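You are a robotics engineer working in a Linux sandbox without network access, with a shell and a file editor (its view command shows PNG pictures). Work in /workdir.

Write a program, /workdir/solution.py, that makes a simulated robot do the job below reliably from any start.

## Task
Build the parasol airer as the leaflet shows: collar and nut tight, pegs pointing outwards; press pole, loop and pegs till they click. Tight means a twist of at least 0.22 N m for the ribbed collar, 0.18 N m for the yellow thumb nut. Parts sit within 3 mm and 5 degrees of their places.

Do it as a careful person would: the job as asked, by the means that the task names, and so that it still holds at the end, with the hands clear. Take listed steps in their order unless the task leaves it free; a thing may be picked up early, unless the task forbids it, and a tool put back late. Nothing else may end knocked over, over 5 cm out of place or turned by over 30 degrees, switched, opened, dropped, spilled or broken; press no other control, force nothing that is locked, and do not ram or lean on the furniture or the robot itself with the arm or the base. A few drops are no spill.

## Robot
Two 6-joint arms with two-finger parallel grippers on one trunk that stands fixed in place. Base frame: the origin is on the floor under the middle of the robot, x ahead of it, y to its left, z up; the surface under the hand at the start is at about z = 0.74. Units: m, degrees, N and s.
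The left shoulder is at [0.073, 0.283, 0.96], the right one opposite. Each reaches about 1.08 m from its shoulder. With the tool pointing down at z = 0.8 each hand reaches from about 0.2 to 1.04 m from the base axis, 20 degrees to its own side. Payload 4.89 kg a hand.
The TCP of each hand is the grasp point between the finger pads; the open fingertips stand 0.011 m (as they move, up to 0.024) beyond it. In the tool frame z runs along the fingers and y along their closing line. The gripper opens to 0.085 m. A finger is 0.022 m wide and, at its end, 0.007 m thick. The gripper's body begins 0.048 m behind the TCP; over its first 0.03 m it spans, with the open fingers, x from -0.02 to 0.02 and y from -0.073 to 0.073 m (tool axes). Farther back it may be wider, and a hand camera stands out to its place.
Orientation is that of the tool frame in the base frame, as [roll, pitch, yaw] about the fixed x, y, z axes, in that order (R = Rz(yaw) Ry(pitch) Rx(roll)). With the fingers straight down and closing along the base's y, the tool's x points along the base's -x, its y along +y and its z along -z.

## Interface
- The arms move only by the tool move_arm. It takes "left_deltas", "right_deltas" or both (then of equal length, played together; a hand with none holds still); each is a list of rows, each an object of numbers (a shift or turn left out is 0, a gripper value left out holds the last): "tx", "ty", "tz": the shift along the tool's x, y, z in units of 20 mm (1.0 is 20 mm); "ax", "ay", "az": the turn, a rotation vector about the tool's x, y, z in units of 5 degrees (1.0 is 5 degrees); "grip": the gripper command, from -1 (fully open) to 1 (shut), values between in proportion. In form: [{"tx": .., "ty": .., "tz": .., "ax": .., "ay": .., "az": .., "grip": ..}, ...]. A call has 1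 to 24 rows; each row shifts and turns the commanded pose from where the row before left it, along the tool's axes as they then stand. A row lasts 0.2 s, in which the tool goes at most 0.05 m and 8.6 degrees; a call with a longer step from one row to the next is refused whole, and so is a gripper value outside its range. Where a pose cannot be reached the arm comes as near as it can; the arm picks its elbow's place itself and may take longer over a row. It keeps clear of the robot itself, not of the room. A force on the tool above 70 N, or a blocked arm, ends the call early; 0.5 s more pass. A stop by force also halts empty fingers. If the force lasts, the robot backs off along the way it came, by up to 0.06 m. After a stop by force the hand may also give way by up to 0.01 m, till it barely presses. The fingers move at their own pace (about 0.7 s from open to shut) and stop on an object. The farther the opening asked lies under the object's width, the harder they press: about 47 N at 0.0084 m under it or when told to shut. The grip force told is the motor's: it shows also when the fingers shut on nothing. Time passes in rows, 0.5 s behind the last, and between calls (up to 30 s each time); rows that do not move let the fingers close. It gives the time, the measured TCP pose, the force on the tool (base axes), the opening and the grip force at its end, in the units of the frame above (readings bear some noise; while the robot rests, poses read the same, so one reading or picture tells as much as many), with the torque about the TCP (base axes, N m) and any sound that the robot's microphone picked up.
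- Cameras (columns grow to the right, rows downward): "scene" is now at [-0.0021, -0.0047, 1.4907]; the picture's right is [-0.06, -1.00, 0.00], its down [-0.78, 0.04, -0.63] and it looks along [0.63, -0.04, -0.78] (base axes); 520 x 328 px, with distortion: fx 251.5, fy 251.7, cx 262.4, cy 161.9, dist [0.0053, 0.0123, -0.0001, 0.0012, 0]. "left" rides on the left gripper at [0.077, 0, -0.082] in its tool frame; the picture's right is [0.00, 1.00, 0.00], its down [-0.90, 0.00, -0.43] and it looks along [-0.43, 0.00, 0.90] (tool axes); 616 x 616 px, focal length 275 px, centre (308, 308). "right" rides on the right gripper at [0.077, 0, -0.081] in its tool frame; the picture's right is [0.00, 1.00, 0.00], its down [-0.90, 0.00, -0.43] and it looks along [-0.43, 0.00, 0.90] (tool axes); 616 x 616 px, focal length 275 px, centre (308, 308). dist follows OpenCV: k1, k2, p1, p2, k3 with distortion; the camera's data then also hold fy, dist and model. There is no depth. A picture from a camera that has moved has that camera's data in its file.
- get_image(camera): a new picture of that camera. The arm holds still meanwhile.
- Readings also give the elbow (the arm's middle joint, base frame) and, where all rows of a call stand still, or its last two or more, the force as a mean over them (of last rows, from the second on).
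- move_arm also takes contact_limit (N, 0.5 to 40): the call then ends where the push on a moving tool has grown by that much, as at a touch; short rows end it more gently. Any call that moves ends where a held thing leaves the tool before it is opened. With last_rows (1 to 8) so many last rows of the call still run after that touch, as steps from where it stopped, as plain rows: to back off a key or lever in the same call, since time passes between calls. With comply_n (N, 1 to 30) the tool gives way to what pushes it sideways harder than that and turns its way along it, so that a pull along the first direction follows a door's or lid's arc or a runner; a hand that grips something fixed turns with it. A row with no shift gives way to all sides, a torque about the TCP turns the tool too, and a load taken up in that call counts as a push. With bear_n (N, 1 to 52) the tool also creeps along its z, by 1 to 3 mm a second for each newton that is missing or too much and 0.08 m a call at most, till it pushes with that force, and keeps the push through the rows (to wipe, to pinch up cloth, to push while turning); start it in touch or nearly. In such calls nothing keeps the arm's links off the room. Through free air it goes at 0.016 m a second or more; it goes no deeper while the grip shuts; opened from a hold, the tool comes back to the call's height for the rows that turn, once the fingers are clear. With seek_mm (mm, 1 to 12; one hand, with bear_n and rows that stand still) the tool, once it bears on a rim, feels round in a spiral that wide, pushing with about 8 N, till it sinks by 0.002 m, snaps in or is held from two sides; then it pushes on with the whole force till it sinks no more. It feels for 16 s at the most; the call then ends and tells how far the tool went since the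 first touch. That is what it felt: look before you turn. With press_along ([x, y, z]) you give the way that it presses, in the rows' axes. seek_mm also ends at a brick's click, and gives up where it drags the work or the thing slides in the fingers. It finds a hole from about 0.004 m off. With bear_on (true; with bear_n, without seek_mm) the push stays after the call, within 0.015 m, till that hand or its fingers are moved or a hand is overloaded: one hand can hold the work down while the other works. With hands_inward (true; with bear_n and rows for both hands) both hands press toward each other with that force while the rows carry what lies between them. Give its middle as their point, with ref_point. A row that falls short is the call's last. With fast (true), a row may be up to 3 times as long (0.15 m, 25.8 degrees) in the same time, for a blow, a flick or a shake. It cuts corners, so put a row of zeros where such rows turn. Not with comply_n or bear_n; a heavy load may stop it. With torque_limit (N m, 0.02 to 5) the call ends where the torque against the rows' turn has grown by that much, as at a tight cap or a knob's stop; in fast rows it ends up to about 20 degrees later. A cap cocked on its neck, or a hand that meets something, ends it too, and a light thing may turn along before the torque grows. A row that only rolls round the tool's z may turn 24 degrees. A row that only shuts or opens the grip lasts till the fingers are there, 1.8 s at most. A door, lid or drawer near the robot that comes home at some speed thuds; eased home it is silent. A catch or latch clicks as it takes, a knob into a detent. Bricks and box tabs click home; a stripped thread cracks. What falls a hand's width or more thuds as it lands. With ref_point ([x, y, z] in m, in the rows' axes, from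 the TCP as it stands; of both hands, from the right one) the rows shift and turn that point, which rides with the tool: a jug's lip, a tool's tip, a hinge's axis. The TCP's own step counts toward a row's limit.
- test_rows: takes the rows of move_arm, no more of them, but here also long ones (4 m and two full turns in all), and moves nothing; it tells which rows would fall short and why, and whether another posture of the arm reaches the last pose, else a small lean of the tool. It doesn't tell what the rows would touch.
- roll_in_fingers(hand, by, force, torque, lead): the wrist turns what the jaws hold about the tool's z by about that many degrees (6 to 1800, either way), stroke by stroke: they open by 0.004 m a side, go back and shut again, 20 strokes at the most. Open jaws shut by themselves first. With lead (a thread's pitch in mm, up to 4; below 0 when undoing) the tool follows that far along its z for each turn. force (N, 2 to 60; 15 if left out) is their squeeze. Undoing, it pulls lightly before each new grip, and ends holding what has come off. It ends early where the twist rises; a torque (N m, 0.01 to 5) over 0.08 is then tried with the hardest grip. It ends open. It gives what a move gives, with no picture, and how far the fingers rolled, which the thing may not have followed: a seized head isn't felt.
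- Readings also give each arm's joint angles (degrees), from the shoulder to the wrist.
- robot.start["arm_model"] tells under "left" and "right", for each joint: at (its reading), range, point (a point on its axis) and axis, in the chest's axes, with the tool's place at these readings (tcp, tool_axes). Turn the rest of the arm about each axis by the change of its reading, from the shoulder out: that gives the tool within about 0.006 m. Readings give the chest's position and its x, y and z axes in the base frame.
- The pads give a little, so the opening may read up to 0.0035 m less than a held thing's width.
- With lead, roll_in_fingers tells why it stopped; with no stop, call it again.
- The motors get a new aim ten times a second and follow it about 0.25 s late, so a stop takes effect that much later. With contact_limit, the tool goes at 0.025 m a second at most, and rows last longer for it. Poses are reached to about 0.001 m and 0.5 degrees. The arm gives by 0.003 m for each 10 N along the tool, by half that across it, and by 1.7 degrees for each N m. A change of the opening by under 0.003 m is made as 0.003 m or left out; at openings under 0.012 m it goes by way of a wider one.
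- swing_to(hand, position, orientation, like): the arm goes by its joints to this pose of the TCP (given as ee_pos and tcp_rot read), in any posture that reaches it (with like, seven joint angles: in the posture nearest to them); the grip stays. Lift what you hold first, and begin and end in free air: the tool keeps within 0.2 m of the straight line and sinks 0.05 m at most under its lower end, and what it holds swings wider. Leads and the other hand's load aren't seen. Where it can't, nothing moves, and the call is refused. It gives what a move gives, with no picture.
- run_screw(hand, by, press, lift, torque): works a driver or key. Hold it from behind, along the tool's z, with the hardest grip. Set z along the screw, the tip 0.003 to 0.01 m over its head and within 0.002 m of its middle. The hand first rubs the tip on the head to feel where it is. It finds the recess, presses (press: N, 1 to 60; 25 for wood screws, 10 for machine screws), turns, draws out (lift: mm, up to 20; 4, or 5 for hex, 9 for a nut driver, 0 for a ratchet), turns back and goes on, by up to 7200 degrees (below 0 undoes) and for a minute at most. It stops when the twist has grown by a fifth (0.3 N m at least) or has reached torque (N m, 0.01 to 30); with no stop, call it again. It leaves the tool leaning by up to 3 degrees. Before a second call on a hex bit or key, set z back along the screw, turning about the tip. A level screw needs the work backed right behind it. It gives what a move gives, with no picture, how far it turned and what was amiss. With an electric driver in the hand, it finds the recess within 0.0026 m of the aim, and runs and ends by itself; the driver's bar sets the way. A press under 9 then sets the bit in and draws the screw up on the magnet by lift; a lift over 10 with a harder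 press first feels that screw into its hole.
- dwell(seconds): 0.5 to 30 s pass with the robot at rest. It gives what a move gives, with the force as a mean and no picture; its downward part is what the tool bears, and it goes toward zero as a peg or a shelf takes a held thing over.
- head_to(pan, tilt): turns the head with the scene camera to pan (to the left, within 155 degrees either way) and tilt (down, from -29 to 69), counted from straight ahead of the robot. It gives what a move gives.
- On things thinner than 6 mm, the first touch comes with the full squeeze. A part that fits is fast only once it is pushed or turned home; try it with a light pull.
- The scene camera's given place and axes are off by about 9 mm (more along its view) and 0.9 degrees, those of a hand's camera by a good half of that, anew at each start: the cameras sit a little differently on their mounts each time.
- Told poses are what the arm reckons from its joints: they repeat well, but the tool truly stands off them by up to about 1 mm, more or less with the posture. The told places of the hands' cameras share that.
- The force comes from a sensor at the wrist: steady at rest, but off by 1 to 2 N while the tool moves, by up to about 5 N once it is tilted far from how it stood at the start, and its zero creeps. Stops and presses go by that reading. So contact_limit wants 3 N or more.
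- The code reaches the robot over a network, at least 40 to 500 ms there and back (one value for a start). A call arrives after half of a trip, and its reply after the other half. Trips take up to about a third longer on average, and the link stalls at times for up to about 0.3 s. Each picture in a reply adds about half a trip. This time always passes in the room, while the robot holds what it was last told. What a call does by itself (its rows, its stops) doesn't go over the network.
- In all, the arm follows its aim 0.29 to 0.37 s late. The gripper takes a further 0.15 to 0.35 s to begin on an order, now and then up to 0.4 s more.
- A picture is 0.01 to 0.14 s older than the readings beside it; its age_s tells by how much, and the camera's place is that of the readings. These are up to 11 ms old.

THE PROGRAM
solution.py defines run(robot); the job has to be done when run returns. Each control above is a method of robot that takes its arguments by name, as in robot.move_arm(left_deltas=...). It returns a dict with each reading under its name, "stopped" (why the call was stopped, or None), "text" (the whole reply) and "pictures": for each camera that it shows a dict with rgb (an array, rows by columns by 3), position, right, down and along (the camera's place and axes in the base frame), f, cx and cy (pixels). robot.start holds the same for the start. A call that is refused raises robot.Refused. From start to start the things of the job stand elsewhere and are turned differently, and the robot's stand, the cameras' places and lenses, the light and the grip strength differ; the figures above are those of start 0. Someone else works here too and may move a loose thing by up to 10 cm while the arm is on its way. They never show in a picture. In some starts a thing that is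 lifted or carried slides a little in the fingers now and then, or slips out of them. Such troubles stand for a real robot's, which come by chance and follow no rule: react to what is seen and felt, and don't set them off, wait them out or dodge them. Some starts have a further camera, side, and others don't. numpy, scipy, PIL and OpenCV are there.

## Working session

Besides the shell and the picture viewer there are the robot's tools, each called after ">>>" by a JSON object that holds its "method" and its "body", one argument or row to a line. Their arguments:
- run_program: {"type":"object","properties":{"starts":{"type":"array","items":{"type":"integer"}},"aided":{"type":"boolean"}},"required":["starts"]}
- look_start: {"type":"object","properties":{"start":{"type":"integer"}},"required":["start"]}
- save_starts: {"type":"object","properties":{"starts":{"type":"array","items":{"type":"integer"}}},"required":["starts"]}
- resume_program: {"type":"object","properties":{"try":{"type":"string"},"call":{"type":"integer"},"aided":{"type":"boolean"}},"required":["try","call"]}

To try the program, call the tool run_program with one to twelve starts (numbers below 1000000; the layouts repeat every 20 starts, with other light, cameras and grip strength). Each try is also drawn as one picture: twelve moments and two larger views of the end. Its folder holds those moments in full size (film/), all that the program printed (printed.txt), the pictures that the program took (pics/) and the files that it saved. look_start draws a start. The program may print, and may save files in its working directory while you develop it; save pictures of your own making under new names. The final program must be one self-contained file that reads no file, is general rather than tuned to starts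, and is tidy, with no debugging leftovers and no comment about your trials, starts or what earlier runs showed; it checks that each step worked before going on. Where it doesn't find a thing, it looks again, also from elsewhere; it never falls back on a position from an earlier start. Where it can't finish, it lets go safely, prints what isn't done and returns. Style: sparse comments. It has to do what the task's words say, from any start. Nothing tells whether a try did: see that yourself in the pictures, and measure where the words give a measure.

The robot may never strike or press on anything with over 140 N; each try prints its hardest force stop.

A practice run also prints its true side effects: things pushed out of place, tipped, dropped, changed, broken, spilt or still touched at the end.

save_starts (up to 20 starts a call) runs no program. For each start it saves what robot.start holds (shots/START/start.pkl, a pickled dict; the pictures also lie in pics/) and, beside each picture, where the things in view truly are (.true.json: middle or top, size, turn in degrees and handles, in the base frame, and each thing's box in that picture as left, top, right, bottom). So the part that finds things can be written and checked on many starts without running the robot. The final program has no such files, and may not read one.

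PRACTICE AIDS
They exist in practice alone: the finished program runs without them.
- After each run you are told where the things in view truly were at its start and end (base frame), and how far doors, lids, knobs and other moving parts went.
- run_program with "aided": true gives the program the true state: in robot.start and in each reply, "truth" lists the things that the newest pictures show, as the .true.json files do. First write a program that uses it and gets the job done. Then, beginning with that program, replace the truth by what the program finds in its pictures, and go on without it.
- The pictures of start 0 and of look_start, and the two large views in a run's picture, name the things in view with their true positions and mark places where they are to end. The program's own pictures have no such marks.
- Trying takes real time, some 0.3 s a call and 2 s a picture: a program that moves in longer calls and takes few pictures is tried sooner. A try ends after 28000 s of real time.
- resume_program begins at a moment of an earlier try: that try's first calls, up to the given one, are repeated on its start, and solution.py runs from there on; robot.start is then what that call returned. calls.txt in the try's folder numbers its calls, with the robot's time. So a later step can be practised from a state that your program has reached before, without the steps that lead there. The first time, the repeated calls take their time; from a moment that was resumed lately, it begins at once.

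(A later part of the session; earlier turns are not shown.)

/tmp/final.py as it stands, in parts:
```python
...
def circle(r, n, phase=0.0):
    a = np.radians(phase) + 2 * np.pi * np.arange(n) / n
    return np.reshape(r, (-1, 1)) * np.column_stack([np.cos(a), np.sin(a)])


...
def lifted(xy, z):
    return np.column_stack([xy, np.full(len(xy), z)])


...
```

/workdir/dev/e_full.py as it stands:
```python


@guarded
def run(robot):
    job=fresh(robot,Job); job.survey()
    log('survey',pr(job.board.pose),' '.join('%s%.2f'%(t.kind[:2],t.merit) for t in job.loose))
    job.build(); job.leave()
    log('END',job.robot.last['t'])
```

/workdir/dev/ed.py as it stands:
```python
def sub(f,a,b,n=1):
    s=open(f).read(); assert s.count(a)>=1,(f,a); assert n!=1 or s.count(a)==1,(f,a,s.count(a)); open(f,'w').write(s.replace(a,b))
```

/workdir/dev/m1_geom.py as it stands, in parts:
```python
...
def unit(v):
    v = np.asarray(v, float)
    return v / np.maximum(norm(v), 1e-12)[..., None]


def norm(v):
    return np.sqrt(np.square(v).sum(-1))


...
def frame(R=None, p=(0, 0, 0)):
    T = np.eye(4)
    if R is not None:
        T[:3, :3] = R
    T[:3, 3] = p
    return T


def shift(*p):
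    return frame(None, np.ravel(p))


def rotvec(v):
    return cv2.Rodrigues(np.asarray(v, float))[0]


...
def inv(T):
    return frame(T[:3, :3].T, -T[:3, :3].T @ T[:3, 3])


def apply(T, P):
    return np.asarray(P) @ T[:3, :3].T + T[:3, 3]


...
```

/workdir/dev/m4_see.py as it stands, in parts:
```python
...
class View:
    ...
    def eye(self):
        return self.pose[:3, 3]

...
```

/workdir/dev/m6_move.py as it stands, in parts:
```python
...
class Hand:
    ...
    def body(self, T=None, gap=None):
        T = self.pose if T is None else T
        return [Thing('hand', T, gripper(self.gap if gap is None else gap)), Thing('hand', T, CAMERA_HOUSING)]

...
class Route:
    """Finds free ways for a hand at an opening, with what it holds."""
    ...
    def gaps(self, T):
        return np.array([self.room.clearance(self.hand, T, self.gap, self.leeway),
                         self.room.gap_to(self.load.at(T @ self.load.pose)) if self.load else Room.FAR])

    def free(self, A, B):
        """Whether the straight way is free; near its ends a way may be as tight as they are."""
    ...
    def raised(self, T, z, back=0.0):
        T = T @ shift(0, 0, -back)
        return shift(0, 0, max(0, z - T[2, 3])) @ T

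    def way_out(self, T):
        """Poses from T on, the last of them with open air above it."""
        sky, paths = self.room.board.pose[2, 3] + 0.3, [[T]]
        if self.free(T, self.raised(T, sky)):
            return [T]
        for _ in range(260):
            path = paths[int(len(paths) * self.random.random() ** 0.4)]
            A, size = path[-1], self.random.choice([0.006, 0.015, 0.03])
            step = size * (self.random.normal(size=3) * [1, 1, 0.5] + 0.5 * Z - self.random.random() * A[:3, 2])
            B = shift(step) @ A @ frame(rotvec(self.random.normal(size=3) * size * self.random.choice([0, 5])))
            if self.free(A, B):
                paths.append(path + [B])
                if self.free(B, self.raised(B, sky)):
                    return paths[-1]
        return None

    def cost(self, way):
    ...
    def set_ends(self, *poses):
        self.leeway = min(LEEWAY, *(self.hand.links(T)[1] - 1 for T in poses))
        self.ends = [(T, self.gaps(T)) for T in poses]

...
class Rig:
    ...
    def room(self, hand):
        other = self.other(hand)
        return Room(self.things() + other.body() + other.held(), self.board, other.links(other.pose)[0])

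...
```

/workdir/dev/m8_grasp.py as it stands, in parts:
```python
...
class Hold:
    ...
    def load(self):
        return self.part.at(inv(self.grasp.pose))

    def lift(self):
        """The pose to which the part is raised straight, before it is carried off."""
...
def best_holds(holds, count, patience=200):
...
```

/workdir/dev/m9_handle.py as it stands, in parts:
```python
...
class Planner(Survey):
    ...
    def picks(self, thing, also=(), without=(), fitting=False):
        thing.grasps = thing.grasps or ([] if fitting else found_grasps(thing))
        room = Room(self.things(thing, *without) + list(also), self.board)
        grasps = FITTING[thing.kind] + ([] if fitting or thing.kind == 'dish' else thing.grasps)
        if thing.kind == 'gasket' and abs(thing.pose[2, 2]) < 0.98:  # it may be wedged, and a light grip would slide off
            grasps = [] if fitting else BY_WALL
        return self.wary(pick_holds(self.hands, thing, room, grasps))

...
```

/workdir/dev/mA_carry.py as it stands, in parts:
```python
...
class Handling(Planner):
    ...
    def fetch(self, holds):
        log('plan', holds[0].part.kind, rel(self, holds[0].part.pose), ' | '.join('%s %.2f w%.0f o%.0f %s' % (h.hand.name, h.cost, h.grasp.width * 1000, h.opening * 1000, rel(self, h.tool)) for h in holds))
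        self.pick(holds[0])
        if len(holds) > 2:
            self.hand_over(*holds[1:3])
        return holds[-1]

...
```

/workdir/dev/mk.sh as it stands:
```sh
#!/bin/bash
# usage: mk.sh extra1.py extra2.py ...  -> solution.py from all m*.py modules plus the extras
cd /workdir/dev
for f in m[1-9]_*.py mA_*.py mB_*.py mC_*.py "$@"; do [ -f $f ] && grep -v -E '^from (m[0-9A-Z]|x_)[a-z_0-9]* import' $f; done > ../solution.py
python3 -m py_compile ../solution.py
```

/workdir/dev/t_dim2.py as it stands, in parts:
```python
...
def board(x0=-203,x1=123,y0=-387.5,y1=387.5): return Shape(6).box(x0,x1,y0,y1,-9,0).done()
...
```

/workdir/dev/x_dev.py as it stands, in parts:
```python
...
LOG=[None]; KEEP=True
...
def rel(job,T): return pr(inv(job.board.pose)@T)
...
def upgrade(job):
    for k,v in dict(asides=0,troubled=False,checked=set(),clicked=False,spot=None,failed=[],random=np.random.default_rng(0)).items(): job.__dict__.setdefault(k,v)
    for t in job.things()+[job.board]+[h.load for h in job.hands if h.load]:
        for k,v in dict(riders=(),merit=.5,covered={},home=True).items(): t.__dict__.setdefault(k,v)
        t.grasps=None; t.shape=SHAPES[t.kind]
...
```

```bash
cd /workdir/dev && cat m8_grasp.py m9_handle.py
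```

```text
from m7_survey import *


# ---------------------------------------------------------------- ways to hold the parts

class Grasp:
    """The tool's pose in a part's axes, the part's width there, and what speaks against holding it so."""

    def __init__(self, pose, width, cost, clear=None):
        self.pose, self.width, self.cost, self.clear = pose, width, cost, clear

    def spares(self, shape):
        """Whether the pads alone touch the part."""
        if self.clear is None:
            P = apply(inv(self.pose), shape.points)
            self.clear = min(gripper(min(self.width + gap, OPEN)).distance(P).min() for gap in (0.005, 0.016)) > 1.5 * MM
        return self.clear


def pinches(points, closing, width, depths, tilts=(0,), spins=(0,), cost=lambda point, tilt, camera: 0):
    """Grasps from above whose fingertips pass a point by a depth (mm), the approach tilted about the closing line."""
    grasps = []
    for point, tilt, depth, side, spin in itertools.product(points, tilts, depths, (1, -1), spins):
        z = rotvec(closing * np.radians(tilt)) @ -Z
        pose = axes(z, side * closing, np.array(point) * MM + z * (depth * MM - fingertip(width * MM)))
        grasps.append(Grasp(turn(Z, spin) @ pose, width * MM, 0.15 * depths.index(depth) + cost(point, tilt, pose[:3, 0]), True))
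    return grasps


def across(width, height, depths, step=15):
    return pinches([(0, 0, height / 2)], Y, width, depths, spins=range(0, 180, step))


TILTS = (0, 20, -20, 40, -40)
FITTING = dict(
    dish=pinches([(0, 69.4, 12)], Y, 3.6, (6, 3), spins=range(0, 360, 15)),
    gasket=across(57.4, 4.7, (4.5, 1.2)), collar=across(58.5, 15.8, (5, 2)), hub=across(57.4, 22.2, (3, 0), 10),
    disc=across(57, 8.8, (3.4, 2)), nut=across(31.5, 14, (4.5, 2)),
    pole=pinches([(0, 0, z) for z in (60, 75, 90, 105)], X, 16, (6, 3, 0), (45, -45, 55, -55), (0, 60, 120),
                 lambda point, tilt, camera: abs(point[2] - 100) / 40),
    arm=pinches([(x, 0, 5.75) for x in range(14, 95, 8)], Y, 10, (7, 4, 2), TILTS,
                cost=lambda point, tilt, camera: abs(point[0] - 18) / 40 + abs(tilt) / 60 + 0.8 * (camera[0] > 0)),
    peg=pinches([(3, 0, 6)], Y, 13.6, (4.5, 3), TILTS, cost=lambda point, tilt, camera: abs(tilt) / 60 + 0.5 * (camera[0] > 0)),
    loop=pinches([(0, 0, 29.5)], Y, 5.8, (12, 8, 4), TILTS[:3], cost=lambda point, tilt, camera: abs(tilt) / 15))
BY_WALL = [Grasp(shift(0, 0, 2.35 * MM) @ turn(X, flip) @ turn(Z, spin) @ shift(0, 24.4 * MM, 0) @ turn(X, skew) @ g.pose, g.width, g.cost + abs(skew) / 20, True)
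           for g in pinches([(0, 0, 0)], Y, 8.5, (1.5, 3)) for flip in (0, 180) for spin in range(0, 360, 15) for skew in (0, 12, -12, 24, -24)]


def found_grasps(thing):
    """Grasps on a part as it lies, wherever two opposite faces of it can meet the pads."""
    shape, upward, grasps = thing.shape, thing.pose[2, :3], []
    spins = (0, 90) if thing.kind in ('arm', 'peg') else (0, 60, 120) if thing.kind == 'pole' else range(0, 180, 30)
    for face, skew, tilt in itertools.product([Z] + [turn(Z, spin)[:3, 0] for spin in spins], (0, 13, -13, 26, -26), TILTS + (55, -55)):
        level = unit(cross(face, upward))
        closing = rotvec(level * np.radians(skew)) @ face
        if abs(face @ upward) > 0.9 or abs(closing @ upward) > 0.6:
            continue
        widest = 0.018 if thing.kind == 'peg' and abs(face[1]) > 0.5 else 0.078
        T = axes(rotvec(closing * np.radians(tilt)) @ cross(closing, level), closing)
        Q = np.column_stack([shape.points @ T[:3, :3], shape.skin[:, 3:] @ face, shape.points @ face])
        for x in np.arange(Q[:, 0].min() - 0.001, Q[:, 0].max() + 0.001, max(0.003, np.ptp(Q[:, 0]) / 22)):
            slab = Q[np.abs(Q[:, 0] - x) < 0.012]
            for tip in slab[:, 2].min() + np.array([5, 7.5, 10, 13, 17]) * MM:
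                outer = slab[slab[:, 2] < tip + 0.5 * MM]
                q = outer[(outer[:, 2] < tip - 2.2 * MM) & (np.abs(outer[:, 0] - x) < 0.009)]
                if len(q) < 4 or np.ptp(q[:, 4]) < np.ptp(outer[:, 4]) - 0.3 * MM:
                    continue
                low, high = outer[:, 1].min(), outer[:, 1].max()
                sides = (q[:, 1] < low + 1.3 * MM) & (q[:, 3] < -0.85), (q[:, 1] > high - 1.3 * MM) & (q[:, 3] > 0.85)
                a, b = (q[side, 0] for side in sides)
                touch, width = min(len(a), len(b)) * shape.spacing ** 2, high - low
                if touch > 15 and 0.003 < width < widest and max(a.min(), b.min()) < min(a.max(), b.max()) + 0.1 * width:
                    pose = T @ shift(x, (low + high) / 2, tip - fingertip(width))
                    cost = (skew / 15) ** 2 + max(0, 1 - touch / 110) + ((np.r_[a, b].mean() - x) / 0.007) ** 2 + 0.8 * (width > 0.07)
                    if thing.kind == 'loop':  # fingertips ride over round wire unless they reach well past its middle
                        cost += max(0, 4.4 - min(tip - q[side, 2].mean() for side in sides) / MM) / 1.5
                    grasps += [Grasp(pose @ turn(Z, side), width, cost) for side in (0, 180)]
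    return grasps


def touches(thing, direction):
    """Shut fingertips set beside a part as it lies, to push it in a direction."""
    T = axes(Z, cross(Z, direction), apply(thing.pose, thing.shape.points.mean(0)))
    P, grasps = apply(inv(T) @ thing.pose, thing.shape.points), []
    for yaw, lean, offset in itertools.product(range(0, 360, 45), (0, 20, -20), (0, 6, -6, 14, -14, 28, -28)):
        pose = pointing_down((0, offset * MM, 0), yaw, lean) @ shift(0, 0, -fingertip(0))
        G = apply(pose, gripper(0).points)
        rise = P[:, 2].min() + 2.5 * MM - G[:, 2].min()
        G = G[G[:, 2] + rise < max(P[:, 2].max(), P[:, 2].min() + 6 * MM)]
        met = P[(P[:, 1] > G[:, 1].min()) & (P[:, 1] < G[:, 1].max())]
        if len(met) and np.ptp(met[:, 1]) > 4 * MM:
            first = met[met[:, 0] < met[:, 0].min() + 1.5 * MM].mean(0)
            cost = abs(first[1]) / 0.015 + abs(first[1] - offset * MM) / 0.01 + abs(lean) / 40
            grasps.append(Grasp(inv(thing.pose) @ T @ shift(first[0] - G[:, 0].max() - RUN_UP, 0, rise) @ pose, 0, cost, True))
    return grasps


BACK_OFF, RUN_UP = 0.05, 0.005
PLAY_IN, PLAY_OUT = (16, 11, 7), (10, 6)


def awkwardness(hand, T):
    q = hand.arm.solve(T)
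    if q['leeway'] < LEEWAY:
        return np.inf
    wrist = 0.3 * (q['roll'] / 150) ** 4 + 0.3 * ((q['bend'] - 90) / 60) ** 4 + 0.5 * (q['pitch'] / 100) ** 4
    return (angle(T[:3, 2], -Z) / 50) ** 2 + wrist + max(0, 1 - q['leeway'] / 20)


class Hold:
    """A hand with a grasp on a part that is at a pose in a room; its opening is known once it has been checked."""

    def __init__(self, hand, grasp, part, room, plays, cost=0.0, rise=0.0):
        self.hand, self.grasp, self.part, self.room, self.plays, self.rise = hand, grasp, part, room, plays, rise
        self.tool, self.opening, self.way_out, self.checked = part.pose @ grasp.pose, None, None, False
        self.cost = cost + awkwardness(hand, self.tool)

    def check(self):
        """Finds the widest opening that leaves room about the fingers, and adds a cost for tightness."""
        if not self.checked:
            self.checked, best = True, np.inf
            shut = self.room.clearance(self.hand, self.tool, self.grasp.width) if self.grasp.spares(self.part.shape) else 0
            if self.rise and shut > 0.7 * MM:
                shut = min(shut, *(self.room.clearance(self.hand, shift(0, 0, self.rise * k) @ self.tool, self.grasp.width) for k in (0.5, 1)))
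            for k, play in enumerate(self.plays):
                gap, least = min(self.grasp.width + play * MM, OPEN), shut
                for back in (0, 0.012, 0.03, BACK_OFF):
                    if least > 0.7 * MM:
                        least = min(least, self.room.clearance(self.hand, self.tool @ shift(0, 0, -back), gap))
                cost = 0.3 * k + 0.3 * max(0, 3 - least / MM)
                if least > 0.7 * MM and cost < best:
                    self.opening, best = gap, cost
                if best <= 0.3 * (k + 1):
                    break
            self.cost += best
        return self.cost < np.inf

    def load(self):
        return self.part.at(inv(self.grasp.pose))

    def lift(self):
        """The pose to which the part is raised straight, before it is carried off."""
        if self.rise:
            return shift(0, 0, self.rise) @ self.tool
        T, need = self.tool, min(self.room.clearance(self.hand, self.tool, self.grasp.width), 0.003)
        for k in range(1, 9):
            higher = shift(0, 0, 0.004 * k) @ self.tool
            if self.room.clearance(self.hand, higher, self.grasp.width) < need:
                break
            T = higher
        return T

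    def is_reachable(self):
        """Whether the hand can get there and away again."""
        self.way_out = (Route(self.hand, self.room, self.opening, None).leads_out(self.tool @ shift(0, 0, -BACK_OFF))
                        and Route(self.hand, self.room, self.grasp.width, self.load()).leads_out(self.lift()))
        if not self.way_out:
            self.cost = np.inf
        return self.cost < np.inf


def best_holds(holds, count, patience=200):
    good = []
    for hold in sorted((h for h in holds if h.cost < np.inf), key=lambda h: h.cost)[:patience]:
        if len(good) >= count and hold.cost > sorted(h.cost for h in good)[count - 1]:
            break
        if hold.check():
            good.append(hold)
    return sorted(good, key=lambda h: h.cost)[:count]


def first_reachable(holds):
    return next((hold for hold in best_holds(holds, 6) if hold.is_reachable()), None)


def pick_holds(hands, thing, room, grasps):
    centre = thing.shape.points.mean(0)
    grasps = [g for g in grasps if g.clear is not False and thing.pose[2, :3] @ g.pose[:3, 2] < -0.4]
    grasps = [g for g in grasps if not room.surely_blocks(thing.pose @ g.pose, min(g.width + 0.007, OPEN))]
    return [Hold(hand, g, thing, room, PLAY_IN, g.cost + 3 * max(0, -hand.side * thing.middle[1] - 0.05) + 8 * norm(g.pose[:3, 3] - centre))
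            for hand in hands for g in grasps]


def grips_agree(giving, taking, spare=0.014):
    """Whether a second hand can come to its grasp and the first can let go, without touching each other."""
    if angle(giving.pose[:3, 2], taking.pose[:3, 2]) < 60:
        return False
    bodies = [Thing('hand', giving.pose, shape) for shape in (gripper(giving.width + spare), gripper(giving.width), CAMERA_HOUSING)]
    for back, shape in itertools.product((0, 0.025), (gripper(taking.width + spare), gripper(taking.width), CAMERA_HOUSING)):
        P = apply(taking.pose @ shift(0, 0, -back), shape.points[::3])
        if min(body.distance(P).min() for body in bodies) < 0.005:
            return False
    return True


def meetings(giver, giving, taker, taking, spots):
    """Poses of a part in the air for passing it from hand to hand, the easiest first."""
    across = (giving.pose[:3, 2] - taking.pose[:3, 2]) * taker.side
    middle = (giving.pose[:3, 3] + taking.pose[:3, 3]) / 2
    down = giving.pose[:3, 2] + taking.pose[:3, 2] + 1e-3 * giving.pose[:3, 0]
    found, level = [], axes(-Z, Y) @ inv(axes(down, across, middle))
    for yaw, spin in itertools.product((0, 25, -25, 50, -50), range(0, 360, 20)):
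        turned = turn(Z, yaw) @ turn(Y, spin) @ level
        if max(turned[2, :3] @ g.pose[:3, 2] for g in (giving, taking)) < 0.1:
            for cost, spot in spots:
                part = shift(spot) @ turned
                found.append((cost + awkwardness(giver, part @ giving.pose) + awkwardness(taker, part @ taking.pose), part))
    return [pair for pair in sorted(found, key=lambda pair: pair[0]) if pair[0] < np.inf]
from m8_grasp import *


# ---------------------------------------------------------------- planning how to take a part

def cheapest(options):
    return sorted((o for o in options if o[0] < np.inf), key=lambda o: o[0])


def varied(holds):
    """The best few of the holds at each place on the part."""
    places = {}
    for hold in holds:
        places.setdefault(tuple(np.round(hold.grasp.pose[:3, 3] / 0.02)), []).append(hold)
    return [hold for group in places.values() for hold in best_holds(group, 2, 20)]


class Planner(Survey):
    def wary(self, holds):
        """Adds a cost to holds that are like one that has failed."""
        for hold, (hand, tool) in itertools.product(holds, self.failed):
            if hold.hand is hand and norm(hold.tool[:3, 3] - tool[:3, 3]) < 0.008 and np.abs(hold.tool - tool).max() < 0.25:
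                hold.cost += 1.2
        return holds

    def picks(self, thing, also=(), without=(), fitting=False):
        thing.grasps = thing.grasps or ([] if fitting else found_grasps(thing))
        room = Room(self.things(thing, *without) + list(also), self.board)
        grasps = FITTING[thing.kind] + ([] if fitting or thing.kind == 'dish' else thing.grasps)
        if thing.kind == 'gasket' and abs(thing.pose[2, 2]) < 0.98:  # it may be wedged, and a light grip would slide off
            grasps = [] if fitting else BY_WALL
        return self.wary(pick_holds(self.hands, thing, room, grasps))

    def fits(self, goals):
        room = Room(self.things(), self.board)
        return self.wary([Hold(hand, g, goal, room, PLAY_OUT, g.cost + goal.cost, goal.hover)
                          for hand in self.hands for goal in goals for g in FITTING[goal.kind]])

    def plan(self, things, goals):
        """The holds in turn that bring one of the things to one of the goals most easily, or None."""
        fitting, fits, others = [p for thing in things for p in self.picks(thing, fitting=True)], self.fits(goals), None
        for _ in range(6):
            cost, way = self.direct(fitting, fits)
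            if cost > 4.5:
                others = others or [self.picks(thing) for thing in things]
                good = [p for holds in others for hand in self.hands for p in varied([h for h in holds if h.hand is hand])]
                way = self.passed(good, fits, cost) or way
            if way is None or (way[0].is_reachable() and way[-1].is_reachable()):
                return way
        return None

    def direct(self, picks, fits):
        alike, best = {}, (np.inf, None)
        for f in fits:
            alike.setdefault((f.hand, f.grasp), []).append(f)
        for cost, p, f in cheapest((p.cost + f.cost, p, f) for p in picks for f in alike.get((p.hand, p.grasp), ()))[:1500]:
            if cost > best[0]:
                break
            if p.check() and f.check():
                best = min(best, (p.cost + f.cost + apart(p.tool, f.tool)[1] / 900, [p, f]), key=lambda way: way[0])
        return best

    def passed(self, picks, fits, limit=np.inf):
        """The best way that passes the part from one hand to the other, if it costs less than limit."""
        best, agree, met = None, {}, {}
        for cost, p, f in cheapest((p.cost + f.cost + 1.5, p, f) for p in picks for f in fits if f.hand is not p.hand)[:8000]:
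            if cost > limit or len(met) > 25:
                break
            if (p.grasp, f.grasp) not in agree:
                agree[p.grasp, f.grasp] = grips_agree(p.grasp, f.grasp)
            if agree[p.grasp, f.grasp] and f.check() and p.cost + f.cost + 1.5 < limit:
                if (p, f.grasp) not in met:
                    met[p, f.grasp] = self.meeting(p, f)
                if met[p, f.grasp]:
                    best, limit = [p, *met[p, f.grasp], f], p.cost + f.cost + 1.5
        return best

    def meeting(self, giving, taking):
        room = giving.room
        spots = [(4 * z + 0.3 * (y < 0), apply(self.board.pose, (-0.06, y, z))) for y in (0.24, -0.24) for z in (0.1, 0.15, 0.2, 0.27)]
        for _, pose in meetings(giving.hand, giving.grasp, taking.hand, taking.grasp, spots)[:80]:
            give, take = holds = [Hold(h.hand, h.grasp, giving.part.at(pose), room, ()) for h in (giving, taking)]
            if any(np.abs(h.tool - tool).max() < 0.03 for h in holds for _, tool in self.failed):
                continue
            if room.gap_to(give.part) > 0.015 and all(room.clearance(h.hand, h.tool @ shift(0, 0, -back), h.grasp.width + 0.014) > 0.012
                                                      for h in holds for back in (0, BACK_OFF)):
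                a, b = (h.hand.links(h.tool)[0] for h in holds)
                if np.min(norm(a[:, None, :3] - b[:, :3]) - a[:, None, 3] - b[:, 3]) > 0.04:
                    give.opening, take.opening = (h.grasp.width + 0.014 for h in holds)
                    return holds
        return None

    def resting_place(self, hand, grasp, thing):
        """A hold that lays a part down where there is most room about it."""
        room = Room(self.things(thing), self.board)
        spots = apply(self.board.pose, lifted(np.mgrid[-0.15:0.08:0.02, -0.34:0.35:0.02].reshape(2, -1).T, 0))
        flat = cKDTree(room.points[::5, :2])
        space = np.minimum(flat.query(spots[:, :2])[0], norm(spots - self.built[0].pose[:3, 3]) - 0.19)
        space = np.minimum(space, 0.07) - [0.03 * any(awkwardness(h, pointing_down(p + (0.04, 0, 0.06))) == np.inf for h in self.hands) for p in spots]
        rests, odds = resting(thing.shape)
        hanging = frame((pointing_down((0, 0, 0)) @ inv(grasp.pose))[:3, :3]) @ shift(-thing.shape.middle)
        lowest = apply(hanging, np.vstack([thing.shape.hull, apply(grasp.pose, gripper(grasp.width).hull)]))[:, 2].min()
        ways = [(0.01 * angle(T[2, :3], thing.pose[2, :3]), T) for T in rests[odds > 0.04]] + [(3, shift(0, 0, -lowest) @ hanging)]
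        carry, holds = norm((spots - thing.middle)[:, :2]), []
        carry[carry < 0.1] = 1
        best = np.argsort(0.02 * norm(spots[:, :2] - (0.3, 0)) + 0.025 * carry - space)[:12:2]
        for k, (cost, T), yaw in itertools.product(best, ways, range(0, 360, 30)):
            part = thing.at(shift(spots[k] + 2 * MM * Z) @ turn(Z, yaw) @ T)
            if part.pose[2, :3] @ grasp.pose[:3, 2] < -0.4:
                P = apply(part.pose, part.shape.points[::40])[:, :2]
                near, under = flat.query(P)[0].min(), max(0.2 - norm(P - self.built[0].pose[:2, 3]).min(), 0)
                if near > 0.008:
                    holds.append(Hold(hand, grasp, part, room, PLAY_IN, cost + carry[k] + 20 * under - 40 * min(near, 0.05)))
        return first_reachable(self.wary(holds))

    def aside(self, thing):
        """The holds that take a thing and lay it down elsewhere, or None."""
        for pick in best_holds(self.picks(thing), 6):
            lay = pick.is_reachable() and self.resting_place(pick.hand, pick.grasp, thing)
            if lay:
                return [pick, lay]
        return None

    def hardship(self, thing, also, without):
        costs = [hold.cost for hold in best_holds(self.picks(thing, also, without), 6)]
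        return np.mean(costs + [6] * (6 - len(costs)))

    def pushing(self, thing, limit, without):
        """A touch beside a thing and the shift that pushes it to where its hardship is least and under limit, or None."""
        whole, room = Room(self.things(), self.board), Room(self.things(thing), self.board)
        need, options = min(room.gap_to(thing.at(shift(MM * Z) @ thing.pose)), 0) - 0.5 * MM, []
        along = heading(thing.pose[:3, np.argmax(np.ptp(thing.shape.hull, axis=0))])
        for direction in lifted(circle(1, 12, along), 0):
            grasps = [g for g in touches(thing, direction) if not whole.surely_blocks(thing.pose @ g.pose, 0)]
            holds = best_holds(self.wary([Hold(hand, g, thing, whole, (0,), g.cost) for hand in self.hands for g in grasps]), 10, 60)
            for steps in range(1, 17):
                way = 0.008 * steps * direction
                moved = thing.at(shift(way) @ thing.pose)
                holds = [h for h in holds if room.clearance(h.hand, shift(way + RUN_UP * direction) @ h.tool, 0) > 1.5 * MM]
                if (not holds or room.gap_to(moved.at(shift(MM * Z) @ moved.pose)) < need
                        or self.board.distance(np.array([moved.middle, thing.middle])) @ (1, -1) > 0.01):
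                    break
                if steps in (2, 4, 7, 11, 16):
                    moved.grasps = thing.grasps
                    hardship = self.hardship(moved, [], [thing, *without])
                    if hardship < limit:
                        options.append((hardship + holds[0].cost / 3 + steps / 20 + self.random.random() / 2, holds, way))
        return next(((hold, way) for _, holds, way in cheapest(options) for hold in holds[:3]
                     if all(Route(hold.hand, room, 0, None).leads_out(shift(k * way) @ hold.tool @ shift(0, 0, -BACK_OFF)) for k in (0, 1))), None)

    def neighbours(self, thing):
        return sorted((t for t in self.loose if t is not thing and norm(t.middle - thing.middle) < 0.17),
                      key=lambda t: t.distance(apply(thing.pose, thing.shape.points[::9])).min())

    def blockers(self, thing):
        """The loose things that keep the fingers from a thing."""
        near = self.neighbours(thing)
        hold = near and first_reachable(self.picks(thing, without=near))
        if not hold:
            return []
        poses = [hold.tool @ shift(0, 0, -back) for back in (0, 0.02, BACK_OFF)] + [hold.lift()]
        return [t for t in near if any(Room([t], self.board).clearance(hold.hand, T, hold.opening) < 0.7 * MM for T in poses)] or near[:2]
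```

```bash
cd /workdir/dev && cat mC_job.py && cat t_noway.py && cat z_run.py
```

```text
from mB_build import *


# ---------------------------------------------------------------- the job

ORDER = ('dish', 'gasket', 'collar', 'pole', 'hub', 'arm', 'disc', 'nut', 'loop', 'peg')


class Job(Airer):
    def __init__(self, robot):
        super().__init__(robot)
        self.asides, self.troubled = 0, False

    def canopy(self, kind):
        """The arms, or the pegs, as they will stand in the end."""
        seat = JOINTS['arm'].seat @ (JOINTS['peg'].seat if kind == 'peg' else np.eye(4))
        return [Thing(kind, self.fitted('hub')[0].pose @ turn(Z, spin) @ seat) for spin in range(0, 360, 60)]

    def will_be_covered(self, thing, kind):
        """Whether the arms, or the pegs, will make a loose part harder to take."""
        if kind not in thing.covered:
            gone = [t for t in self.loose if ORDER.index(t.kind) <= ORDER.index(thing.kind)]
            thing.covered[kind] = (norm((thing.middle - self.built[0].middle)[:2]) < 0.33 and
                                   self.hardship(thing, self.canopy(kind), gone) > min(self.hardship(thing, [], gone) + 0.6, 5))
        return thing.covered[kind]

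    def is_low(self, thing):
        return apply(inv(self.board.pose) @ thing.pose, thing.shape.hull)[:, 2].min() < 0.02

    def nudge(self, thing, limit=np.inf, without=()):
        """Pushes a thing to where it is easier to take; says whether it did."""
        touch = self.is_low(thing) and self.asides <= 24 and self.pushing(thing, limit, without)
        if touch:
            self.asides += 1
            self.push(*touch)
            self.look_again(thing.middle)
        return bool(touch)

    def carry_out(self, holds):
        """Fits a part or lays it aside, unless its grasp is so poor that a push is better."""
        pick = holds[0]
        if pick.cost > 2.4 and pick.grasp not in FITTING[pick.part.kind] and self.nudge(pick.part, pick.cost - 0.7):
            return
        if isinstance(holds[-1].part, Place):
            self.add(holds)
        else:
            self.asides += 1
            self.lay_down(self.fetch(holds))
            self.look_again(self.spot)

    def remove(self, thing, kind, depth=2):
        """Fits a loose thing if its turn has come, else lays it aside, clears its way or pushes it out; says whether it did."""
        holds = (thing.kind == kind and self.plan([thing], self.places(kind))) or (self.asides <= 24 and self.aside(thing))
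        if holds:
            self.carry_out(holds)
            return True
        return self.asides <= 24 and (
            (depth > 0 and any(self.remove(other, kind, depth - 1) for other in self.blockers(thing)))
            or self.nudge(thing, without=self.loose)
            or (depth > 0 and self.is_low(thing) and any(self.remove(other, kind, 0) for other in self.neighbours(thing)[:3])))

    def adopt(self, things):
        """Counts one of the things as fitted if it is seen to sit in a free place; says whether one does."""
        for thing, place in itertools.product(things, self.places(things[0].kind)):
            off = (thing.pose - place.pose)[:3, 3]
            sideways, height = dict(peg=(11, 7.5), gasket=(1.5, 27)).get(thing.kind, (3, min(JOINTS[thing.kind].on, 8)))
            if norm(off[:2]) < sideways * MM and abs(off[2]) < height * MM and apart(thing.pose, place.pose)[1] < 9:
                self.loose.remove(thing)
                self.count_in(Thing(thing.kind, shift(off * Z) @ place.pose if thing.kind in THREADS else place.pose), False)
                return True
        return False

    def step(self, kind):
        """Fits one part of a kind, or moves one thing to that end."""
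        if not any(t.kind == kind and is_sure(t) for t in self.loose):
            self.search([kind])
        things = [t for t in self.loose if t.kind == kind]
        things = [t for t in things if is_sure(t)] or things
        if not things:
            raise Missing(f'no {kind} is to be seen')
        if self.adopt(things):
            return
        if KIT[kind] > 1:
            urgent = [t for t in self.loose if self.will_be_covered(t, kind)]
            urgent.sort(key=lambda t: (t.kind == kind, norm(t.middle - self.built[0].middle)))
            log('urgent', [(t.kind, v1(t.middle - self.board.pose[:3, 3], 1000, 0)) for t in urgent])
            if any(self.remove(thing, kind) for thing in urgent):
                return
        holds = self.plan(things, self.places(kind))
        if holds:
            self.carry_out(holds)
        elif not any(self.remove(thing, kind) for thing in things):
            self.spot = things[0].middle
            raise Trouble(f'there is no way to take the {kind}')

    def check_arms(self):
        seen = self.see_arms()
        for arm in self.fitted('arm'):
            if arm not in seen:
                self.confirm(arm)

    def work(self):
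        """Does the next piece of the job; says whether there was one."""
        for kind in ORDER:
            for thing in [t for t in self.fitted(kind) if not t.home]:
                self.send_home(thing)
                return True
            if len(self.fitted(kind)) < KIT[kind]:
                self.checked.discard(kind)
                self.step(kind)
                return True
            if kind in ('arm', 'nut', 'peg') and kind not in self.checked:
                self.check_arms() if kind == 'arm' else self.straighten_arms()
                self.checked.add(kind)
                return True
        return False

    def recover(self):
        for spot in self.free_hands():
            if spot is not None:
                self.look_again(spot, 0.26 if norm((spot - self.built[0].middle)[:2]) < 0.2 else 0.1)
        self.search([kind for kind in KIT if KIT[kind] > sum(t.kind == kind for t in self.built + self.loose)])

    def build(self):
        troubles, best = 0, 0
        with contextlib.suppress(Trouble):
            self.search(('arm', 'peg'))
        while troubles < 12:
            try:
                checkpoint(self, '%03d' % self.robot.n)
                if self.troubled:
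                    self.recover()
                    self.troubled = False
                if not self.work():
                    return
            except Exception as trouble:
                print(f'Hitch: {trouble}')
                log('TROUBLE', repr(trouble), '' if isinstance(trouble, Trouble) else traceback.format_exc()[-700:])
                self.troubled, done = True, sum(t.home for t in self.built)
                troubles, best = getattr(trouble, 'weight', 1) + (0 if done > best else troubles), max(best, done)

    def leave(self):
        for tidy in (self.free_hands, lambda: self.make_room(self.left), lambda: self.make_room(self.right)):
            with contextlib.suppress(Trouble):
                tidy()
        for kind in ORDER:
            short = KIT[kind] - sum(t.home for t in self.fitted(kind))
            if short:
                print(f'Not done: {kind} ({short} of {KIT[kind]})')
from ld import *
LOG[0]=sys.stdout
for ck in sys.argv[1:]:
    job,n=fetch('/workdir/runs/030_start74/ck_%s.pkl'%ck); upgrade(job); B=job.board.pose
    t=min(job.loose,key=lambda t:norm(t.middle-apply(B,(-.08,.155,.012))))
    P=job.picks(t); print(ck,len(t.grasps),len(P),sum(p.cost<np.inf for p in P))
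    for h in best_holds(P,8,2000):
        t0=time.time()
        a=Route(h.hand,h.room,h.opening,None).leads_out(h.tool@shift(0,0,-BACK_OFF)); b=Route(h.hand,h.room,h.grasp.width,h.load()).leads_out(h.lift())
        print(h.hand.name,'%.2f'%h.cost,sorted(p.cost for p in P).index(h.cost),rel(job,h.tool),'lift %.0f'%((h.lift()-h.tool)[2,3]*1000),a and len(a),b and len(b),'%.0fs'%(time.time()-t0))


def run(robot):
    job = Job(robot)
    try:
        job.survey()
    except Trouble as trouble:
        print(f'Nothing is done: {trouble}')
        return
    job.build()
    job.leave()
```

```bash
cd /workdir/dev && cat mA_carry.py
```

```text
from m9_handle import *


# ---------------------------------------------------------------- picking, passing and laying down

class Handling(Planner):
    @contextlib.contextmanager
    def trying(self, hold):
        """Remembers a hold with which something went wrong."""
        try:
            yield hold.hand
        except Trouble:
            self.failed.append((hold.hand, hold.tool))
            raise

    def back_off(self, hand, gap=None):
        if gap is not None:
            hand.load = None
            self.grip(hand, gap)
        self.line(hand, hand.pose @ shift(0, 0, -BACK_OFF))

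    def close_lightly(self, hand, gap):
        """Closes till the pads just touch, since squeezed rubber folds and drops; says whether they do."""
        width = gap + 0.75 * MM
        for _ in range(12):
            self.grip(hand, gap)
            if hand.squeeze < 1.3 and hand.gap < width + 0.25 * MM:
                return True
            if hand.squeeze < 1.3:
                gap -= 0.35 * MM
            else:
                width, gap = hand.gap, gap + (0.3 * hand.squeeze - 0.2) * MM
            self.grip(hand, gap + 0.005)
        return False

    def close_on(self, hold):
        hand, kind = hold.hand, hold.part.kind
        soft = kind == 'gasket' and hold.grasp.width > 0.02
        closed = self.close_lightly(hand, hold.grasp.width - 1.6 * MM) if soft else self.grip(hand, 0)
        if not closed or not max(0.002, hold.grasp.width - 0.007) < hand.gap < hold.grasp.width + 0.005:
            self.back_off(hand, hold.opening)
            raise Trouble(f'the fingers did not close on the {kind}')
        hand.load = hold.load()

    def approach(self, hand, T):
        """Goes to a grasp from behind, feeling for what may be in the way."""
        poses = self.track(hand, [T @ shift(0, 0, -0.018)], 0.012, 8) + [T @ shift(0, 0, -k * 0.003) for k in range(5, -1, -1)]
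        if self.play({hand: poses}, contact_limit=10)['stopped'] and apart(hand.pose, T)[0] > 0.003:
            self.back_off(hand)
            raise Trouble('the fingers met something on their way in')

    def come_to(self, hold):
        ready = hold.tool @ shift(0, 0, -BACK_OFF)
        self.make_room(hold.hand, hold.tool, ready)
        self.travel(hold.hand, ready, hold.opening)

    def pick(self, hold):
        thing, self.spot = hold.part, hold.part.middle
        with self.trying(hold) as hand:
            self.come_to(hold)
            view, others = self.snap(hand), self.things(thing)
            seen = fit([view], thing, slack((1.5, 1.5, 0.3), (1, 1, 3)), others)
            log('pre', thing.kind, difference(thing.pose, seen.pose, self.board.pose, thing.middle), '%.2f %.0f' % (seen.support, seen.seen))
            draw(self, 'pre_' + thing.kind, view, [seen])
            contact = apply(hold.tool, fingertip(hold.grasp.width) * Z)
            change = apply(seen.pose @ inv(thing.pose), contact) - contact
            if seen.seen > 40 and (seen.support < 0.33 or norm(change) > 0.004 or apart(seen.pose, thing.pose)[1] > 8):
                thing.merit = 0
                raise Trouble(f'the {thing.kind} is not where it was')
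            self.approach(hand, shift(change) @ hold.tool)
            self.close_on(hold)
            self.loose.remove(thing)
            way = [shift(change) @ T for T in hold.way_out]
            on_airer = thing.middle[2] > self.board.pose[2, 3] + 0.14
            if self.line(hand, *way, step=0.008, contact_limit=32 if on_airer or hold.grasp in BY_WALL else 12)['stopped']:
                self.line(hand, shift(change + 2 * MM * Z) @ hold.tool, step=0.008, contact_limit=8)
                self.back_off(hand, hold.opening)
                raise Trouble(f'the {thing.kind} is caught on something')

    def see_load(self, hand, earlier=(), doubt=1):
        """Finds the held part in a new view of the hand's camera and in earlier ones; returns it and the new view."""
        view = self.snap(hand)
        views = [v.moved_to(view.pose, self.things()) for v in (view, *earlier)]
        held, pivot = hand.held()[0], apply(hand.pose, (fingertip(hand.gap) - 0.007) * Z)
        spread = slack((1.5, 0.4, 1), (1.5, 3, 1.5), hand.pose) * doubt
        seen = best_fit(views, held, spread, pivot=pivot, margin=0.11)
        if seen.support < 0.5:
            seen = clearly_better(best_fit(views, held, 3 * spread, pivot=pivot, searches=3), seen)
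        log('held', held.kind, difference(held.pose, seen.pose, hand.pose, pivot), '%.2f %.0f' % (seen.support, seen.seen))
        draw(self, 'held_' + held.kind, view, [seen])
        if hand.gap < 0.002 or (seen.seen > 40 and seen.support < (0.33 if held.kind == 'gasket' else 0.25)):
            raise Trouble(f'the {held.kind} is not held as it was')
        hand.load = seen.at(inv(hand.pose) @ seen.pose)
        return seen, view

    def hand_over(self, give, take):
        with self.trying(give) as giver:
            self.make_room(giver, give.tool)
            self.travel(giver, give.tool)
            self.spot = give.part.middle
        seen, _ = self.see_load(giver, doubt=1.5)
        with self.trying(take) as taker:
            room, grasp, views = self.room(taker), seen.pose @ take.grasp.pose, []
            sides = (grasp @ turn(axis, side) @ shift(0, 0, -0.07) for side in (28, -28, 15, -15) for axis in (X, Y))
            for pose in [T for T in sides if room.clearance(taker, T, take.opening) > 0.01][:1] + [grasp @ shift(0, 0, -0.04)]:
                self.travel(taker, pose, take.opening, room)
                views.append(self.snap(taker))
            again = best_fit(views, seen, slack(2.5, 2.5, grasp), pivot=grasp[:3, 3])
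            log('taker sees', len(views), difference(seen.pose, again.pose, taker.pose, grasp[:3, 3]), '%.2f' % again.support)
            draw(self, 'take0', views[0], [again]), draw(self, 'take', views[-1], [again])
            if again.support < 0.3:
                raise Trouble(f'the {seen.kind} is not held out as it should be')
            self.approach(taker, again.pose @ take.grasp.pose)
            self.close_on(take)
        self.back_off(giver, give.opening)

    def fetch(self, holds):
        log('plan', holds[0].part.kind, rel(self, holds[0].part.pose), ' | '.join('%s %.2f w%.0f o%.0f %s' % (h.hand.name, h.cost, h.grasp.width * 1000, h.opening * 1000, rel(self, h.tool)) for h in holds))
        self.pick(holds[0])
        if len(holds) > 2:
            self.hand_over(*holds[1:3])
        return holds[-1]

    def lay_down(self, hold):
        with self.trying(hold) as hand:
            self.make_room(hand, hold.tool)
            self.travel(hand, hold.lift())
            self.spot = hold.part.middle
            self.line(hand, shift(0, 0, -MM) @ hold.tool, step=0.006, contact_limit=5)
        self.back_off(hand, hold.opening)
        hold.part.merit = 0.5
        self.loose.append(hold.part)

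    def push(self, hold, way):
        log('push', hold.part.kind, rel(self, hold.part.pose), v1(way, 1000), hold.hand.name, rel(self, hold.tool))
        self.spot = hold.part.middle
        with self.trying(hold) as hand:
            self.come_to(hold)
            self.approach(hand, hold.tool)
            self.line(hand, shift(way + RUN_UP * unit(way)) @ hold.tool, step=0.006, contact_limit=8)
            way = np.clip((hand.pose - hold.tool)[:3, 3] @ unit(way) - RUN_UP, 0, None) * unit(way)
            self.line(hand, shift(way) @ hold.tool)
            self.back_off(hand)
        hold.part.pose = shift(way) @ hold.part.pose

    def put_away(self, hand):
        hold = self.resting_place(hand, Grasp(inv(hand.load.pose), hand.gap, 0, True), hand.held()[0])
        if hold:
            self.lay_down(hold)

    def put_down_here(self, hand):
        held = hand.held()[0]
        drop, self.spot = apply(held.pose, held.shape.hull)[:, 2].min() - self.board.pose[2, 3], held.middle
        self.line(hand, shift(0, 0, -max(drop, MM)) @ hand.aim, step=0.006, contact_limit=5)
        self.back_off(hand, min(hand.gap + 0.008, OPEN))

    def free_hands(self):
        """Lays down what the hands still hold; returns the spots where things may now lie."""
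        spots = [self.spot]
        for hand, put in itertools.product(self.hands, (self.put_away, self.put_away, self.put_down_here)):
            if hand.load and (hand.gap < 0.002 or (hand.squeeze < 10 and hand.load.kind != 'gasket')):
                hand.load = None
            if hand.load:
                with contextlib.suppress(Trouble):
                    put(hand)
                spots += [] if self.spot is spots[-1] else [self.spot]
        return spots[::-1]
```

```bash
cd /workdir/dev && cp -r /workdir/dev /workdir/dev_bak_ctx11 && timeout 500 python3 t_noway.py 398 2>&1 | cut -c1-200; cat ld.py
```

```text
398 2754 232 217
right 3.49 0 (-77.8 118.1 30.9) (163.9 -53.9 54.0) lift 28 5 6 1s
right 3.50 1 (-78.8 116.6 28.5) (163.9 -53.9 54.0) lift 32 4 None 1s
right 3.53 2 (-77.1 117.8 27.1) (163.9 -53.9 54.0) lift 32 5 None 1s
right 3.62 3 (-79.5 116.9 32.4) (163.9 -53.9 54.0) lift 28 4 4 0s
right 3.68 4 (-76.1 119.2 29.5) (163.9 -53.9 54.0) lift 0 4 None 1s
right 3.79 5 (-80.5 115.5 29.9) (163.9 -53.9 54.0) lift 32 4 12 1s
right 4.14 6 (-78.5 118.3 34.8) (163.9 -53.9 54.0) lift 28 5 None 1s
right 4.23 7 (-76.8 119.5 33.4) (163.9 -53.9 54.0) lift 4 5 8 1s
import os,sys,glob; os.environ['OMP_NUM_THREADS']='1'; os.environ['OPENBLAS_NUM_THREADS']='1'
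exec(compile(open('/workdir/solution.py').read(),'solution.py','exec'),globals())
def V(run,name): return fetch(sorted(glob.glob('/workdir/runs/%s*/v_*%s*.pkl'%(run,name)))[0])
def montage(ims,path='/workdir/pics/a.png',cols=4):
    h,w=ims[0].shape[:2]; ims=list(ims)+[np.zeros_like(ims[0])]*(-len(ims)%cols if len(ims)>cols else 0); cols=min(cols,len(ims))
    cv2.imwrite(path,np.vstack([np.hstack(ims[k:k+cols]) for k in range(0,len(ims),cols)])[...,::-1])
```

```bash
cd /workdir/dev && python3 - <<'E'
from ed import sub
sub('m6_move.py', '''        for _ in range(260):
            path = paths[int(len(paths) * self.random.random() ** 0.4)]
            A, size = path[-1], self.random.choice([0.006, 0.015, 0.03])
            step = size * (self.random.normal(size=3) * [1, 1, 0.5] + 0.5 * Z - self.random.random() * A[:3, 2])
            B = shift(step) @ A @ frame(rotvec(self.random.normal(size=3) * size * self.random.choice([0, 5])))
            if self.free(A, B):
                paths.append(path + [B])
                if self.free(B, self.raised(B, sky)):
                    return paths[-1]
        return None
''', '''        for k in range(400):
            path = paths[int(len(paths) * self.random.random() ** 0.4) if k % 4 else 0]
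            A, size = path[-1], self.random.choice([0.006, 0.015, 0.03])
            step = size * (self.random.normal(size=3) * [1, 1, 0.5] + 0.5 * Z - self.random.random() * A[:3, 2])
            twist = frame(rotvec(self.random.normal(size=3) * size * self.random.choice([0, 5])))
            if k % 4 == 0:
                step, twist = 0.012 * unit(step * [1, 1, 0] + self.random.uniform(0, 0.3) * size * Z), np.eye(4)
            for _ in range(1 if k % 4 else 8):
                A, B = path[-1], shift(step) @ path[-1] @ twist
                if not self.free(A, B):
                    break
                path = path + [B]
                paths.append(path)
                if self.free(B, self.raised(B, sky)):
                    return path
        return None
''')
E
./mk.sh x_dev.py e_full.py; timeout 500 python3 t_noway.py 398 600 2>&1 | cut -c1-200
```

```text
398 2754 232 217
right 3.49 0 (-77.8 118.1 30.9) (163.9 -53.9 54.0) lift 28 4 None 1s
right 3.50 1 (-78.8 116.6 28.5) (163.9 -53.9 54.0) lift 32 4 None 1s
right 3.53 2 (-77.1 117.8 27.1) (163.9 -53.9 54.0) lift 32 4 None 1s
right 3.62 3 (-79.5 116.9 32.4) (163.9 -53.9 54.0) lift 28 4 None 1s
right 3.68 4 (-76.1 119.2 29.5) (163.9 -53.9 54.0) lift 0 4 None 2s
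right 3.79 5 (-80.5 115.5 29.9) (163.9 -53.9 54.0) lift 32 4 None 1s
right 4.14 6 (-78.5 118.3 34.8) (163.9 -53.9 54.0) lift 28 4 None 1s
right 4.23 7 (-76.8 119.5 33.4) (163.9 -53.9 54.0) lift 4 4 None 2s
600 2754 266 250
right 1.49 0 (-83.5 112.6 31.8) (-168.0 39.4 -130.6) lift 0 5 None 2s
left 1.53 1 (-83.5 112.6 31.8) (-168.0 39.4 -130.6) lift 0 5 None 1s
right 1.71 2 (-81.8 113.6 29.6) (-168.0 39.4 -130.6) lift 0 5 None 2s
left 1.74 3 (-81.8 113.6 29.6) (-168.0 39.4 -130.6) lift 0 5 None 2s
right 1.79 4 (-84.9 111.8 33.7) (-168.0 39.4 -130.6) lift 4 5 None 1s
left 1.83 5 (-84.9 111.8 33.7) (-168.0 39.4 -130.6) lift 4 5 None 1s
right 1.88 6 (-82.0 114.4 33.7) (-168.0 39.4 -130.6) lift 0 5 None 2s
left 1.91 7 (-82.0 114.4 33.7) (-168.0 39.4 -130.6) lift 0 5 None 2s
```

```bash
cd /workdir/dev && cat > t_nw2.py <<'E'
from ld import *
import matplotlib; 
E
python3 -c "import matplotlib" ; cat > t_nw2.py <<'E'
from ld import *
LOG[0]=sys.stdout
job,n=fetch('/workdir/runs/030_start74/ck_%s.pkl'%sys.argv[1]); upgrade(job); B=job.board.pose
t=min(job.loose,key=lambda t:norm(t.middle-apply(B,(-.08,.155,.012))))
h=best_holds(job.picks(t),8,2000)[0]
r=Route(h.hand,h.room,h.grasp.width,h.load()); T=h.lift(); r.set_ends(T); print(r.ends[0][1]*1000, rel(job,t.pose))
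for d in [Z,-T[:3,2]]+list(lifted(circle(1,12,0),0)):
    print(np.round(d,2),[tuple(np.round(r.gaps(shift(d*s)@T)*1000,1)) for s in (.002,.005,.01,.02,.04)])
img=np.full((700,1400,3),255,np.uint8)
def dots(P,c):
    Q=apply(inv(B),P)
    for (u,v) in [(350-(Q[:,1]-.14)*3000,350-(Q[:,0]+.07)*3000),(1050-(Q[:,1]-.14)*3000,650-Q[:,2]*3000)]:
        ok=(np.abs(Q[:,1]-.14)<.115)&(np.abs(Q[:,0]+.07)<.115)&(Q[:,2]<.21)
        img[np.clip(v[ok],0,699).astype(int),np.clip(u[ok],0,1399).astype(int)]=c
dots(h.room.points[:,:3],(120,120,120)); dots(apply(t.pose,t.shape.points),(255,0,0))
for b in h.hand.body(T,h.grasp.width): dots(apply(b.pose,b.shape.points),(0,0,255))
cv2.imwrite('/workdir/pics/a.png',img[...,::-1])
E
python3 t_nw2.py 600 | sed 's/np.float64//g' | cut -c1-200
```

```text
[3.71 0.23] (-74.7 125.2 15.9) (80.8 -0.1 41.7)
[0. 0. 1.] [((3.0), (2.2)), ((1.9), (5.2)), ((0.5), (9.4)), ((-1.1), (9.4)), ((-8.8), (5.0))]
[-0.56 -0.33  0.76] [((4.3), (1.7)), ((5.2), (4.0)), ((7.0), (3.0)), ((7.1), (-2.0)), ((7.1), (-2.2))]
[1. 0. 0.] [((1.9), (0.2)), ((-0.8), (0.2)), ((-5.3), (0.2)), ((-13.9), (0.2)), ((-28.1), (0.2))]
[0.87 0.5  0.  ] [((2.0), (0.2)), ((-0.6), (0.2)), ((-4.7), (0.2)), ((-12.4), (0.2)), ((-24.2), (-1.5))]
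[0.5  0.87 0.  ] [((2.6), (0.2)), ((0.9), (0.2)), ((-2.3), (0.2)), ((-5.2), (0.2)), ((-8.3), (0.0))]
[0. 1. 0.] [((3.5), (0.2)), ((2.4), (0.2)), ((-0.5), (0.2)), ((-7.5), (0.2)), ((-10.5), (0.2))]
[-0.5   0.87  0.  ] [((4.3), (0.2)), ((3.4), (0.2)), ((1.2), (0.2)), ((-3.1), (0.2)), ((-2.8), (-2.7))]
[-0.87  0.5   0.  ] [((4.3), (0.2)), ((4.3), (0.2)), ((4.3), (0.2)), ((-0.4), (0.2)), ((-0.8), (-3.5))]
[-1.  0.  0.] [((4.3), (0.2)), ((4.3), (0.2)), ((4.3), (0.2)), ((4.3), (-1.6)), ((4.3), (-1.4))]
[-0.87 -0.5   0.  ] [((4.3), (0.2)), ((4.3), (0.2)), ((4.3), (-0.4)), ((1.9), (-1.7)), ((3.1), (0.2))]
[-0.5  -0.87  0.  ] [((4.3), (0.2)), ((4.3), (0.2)), ((4.0), (-0.1)), ((0.9), (-2.7)), ((-1.9), (0.2))]
[-0. -1.  0.] [((4.0), (0.2)), ((4.2), (0.2)), ((1.4), (0.2)), ((-1.6), (-3.2)), ((-4.7), (-1.3))]
[ 0.5  -0.87  0.  ] [((3.1), (0.2)), ((2.2), (0.2)), ((1.0), (0.2)), ((-1.5), (0.2)), ((-3.0), (0.2))]
[ 0.87 -0.5   0.  ] [((2.3), (0.2)), ((0.2), (0.2)), ((-3.1), (0.2)), ((-8.8), (0.2)), ((-17.9), (0.2))]Traceback (most recent call last):
  File "<string>", line 1, in <module>
    import matplotlib
ModuleNotFoundError: No module named 'matplotlib'
```

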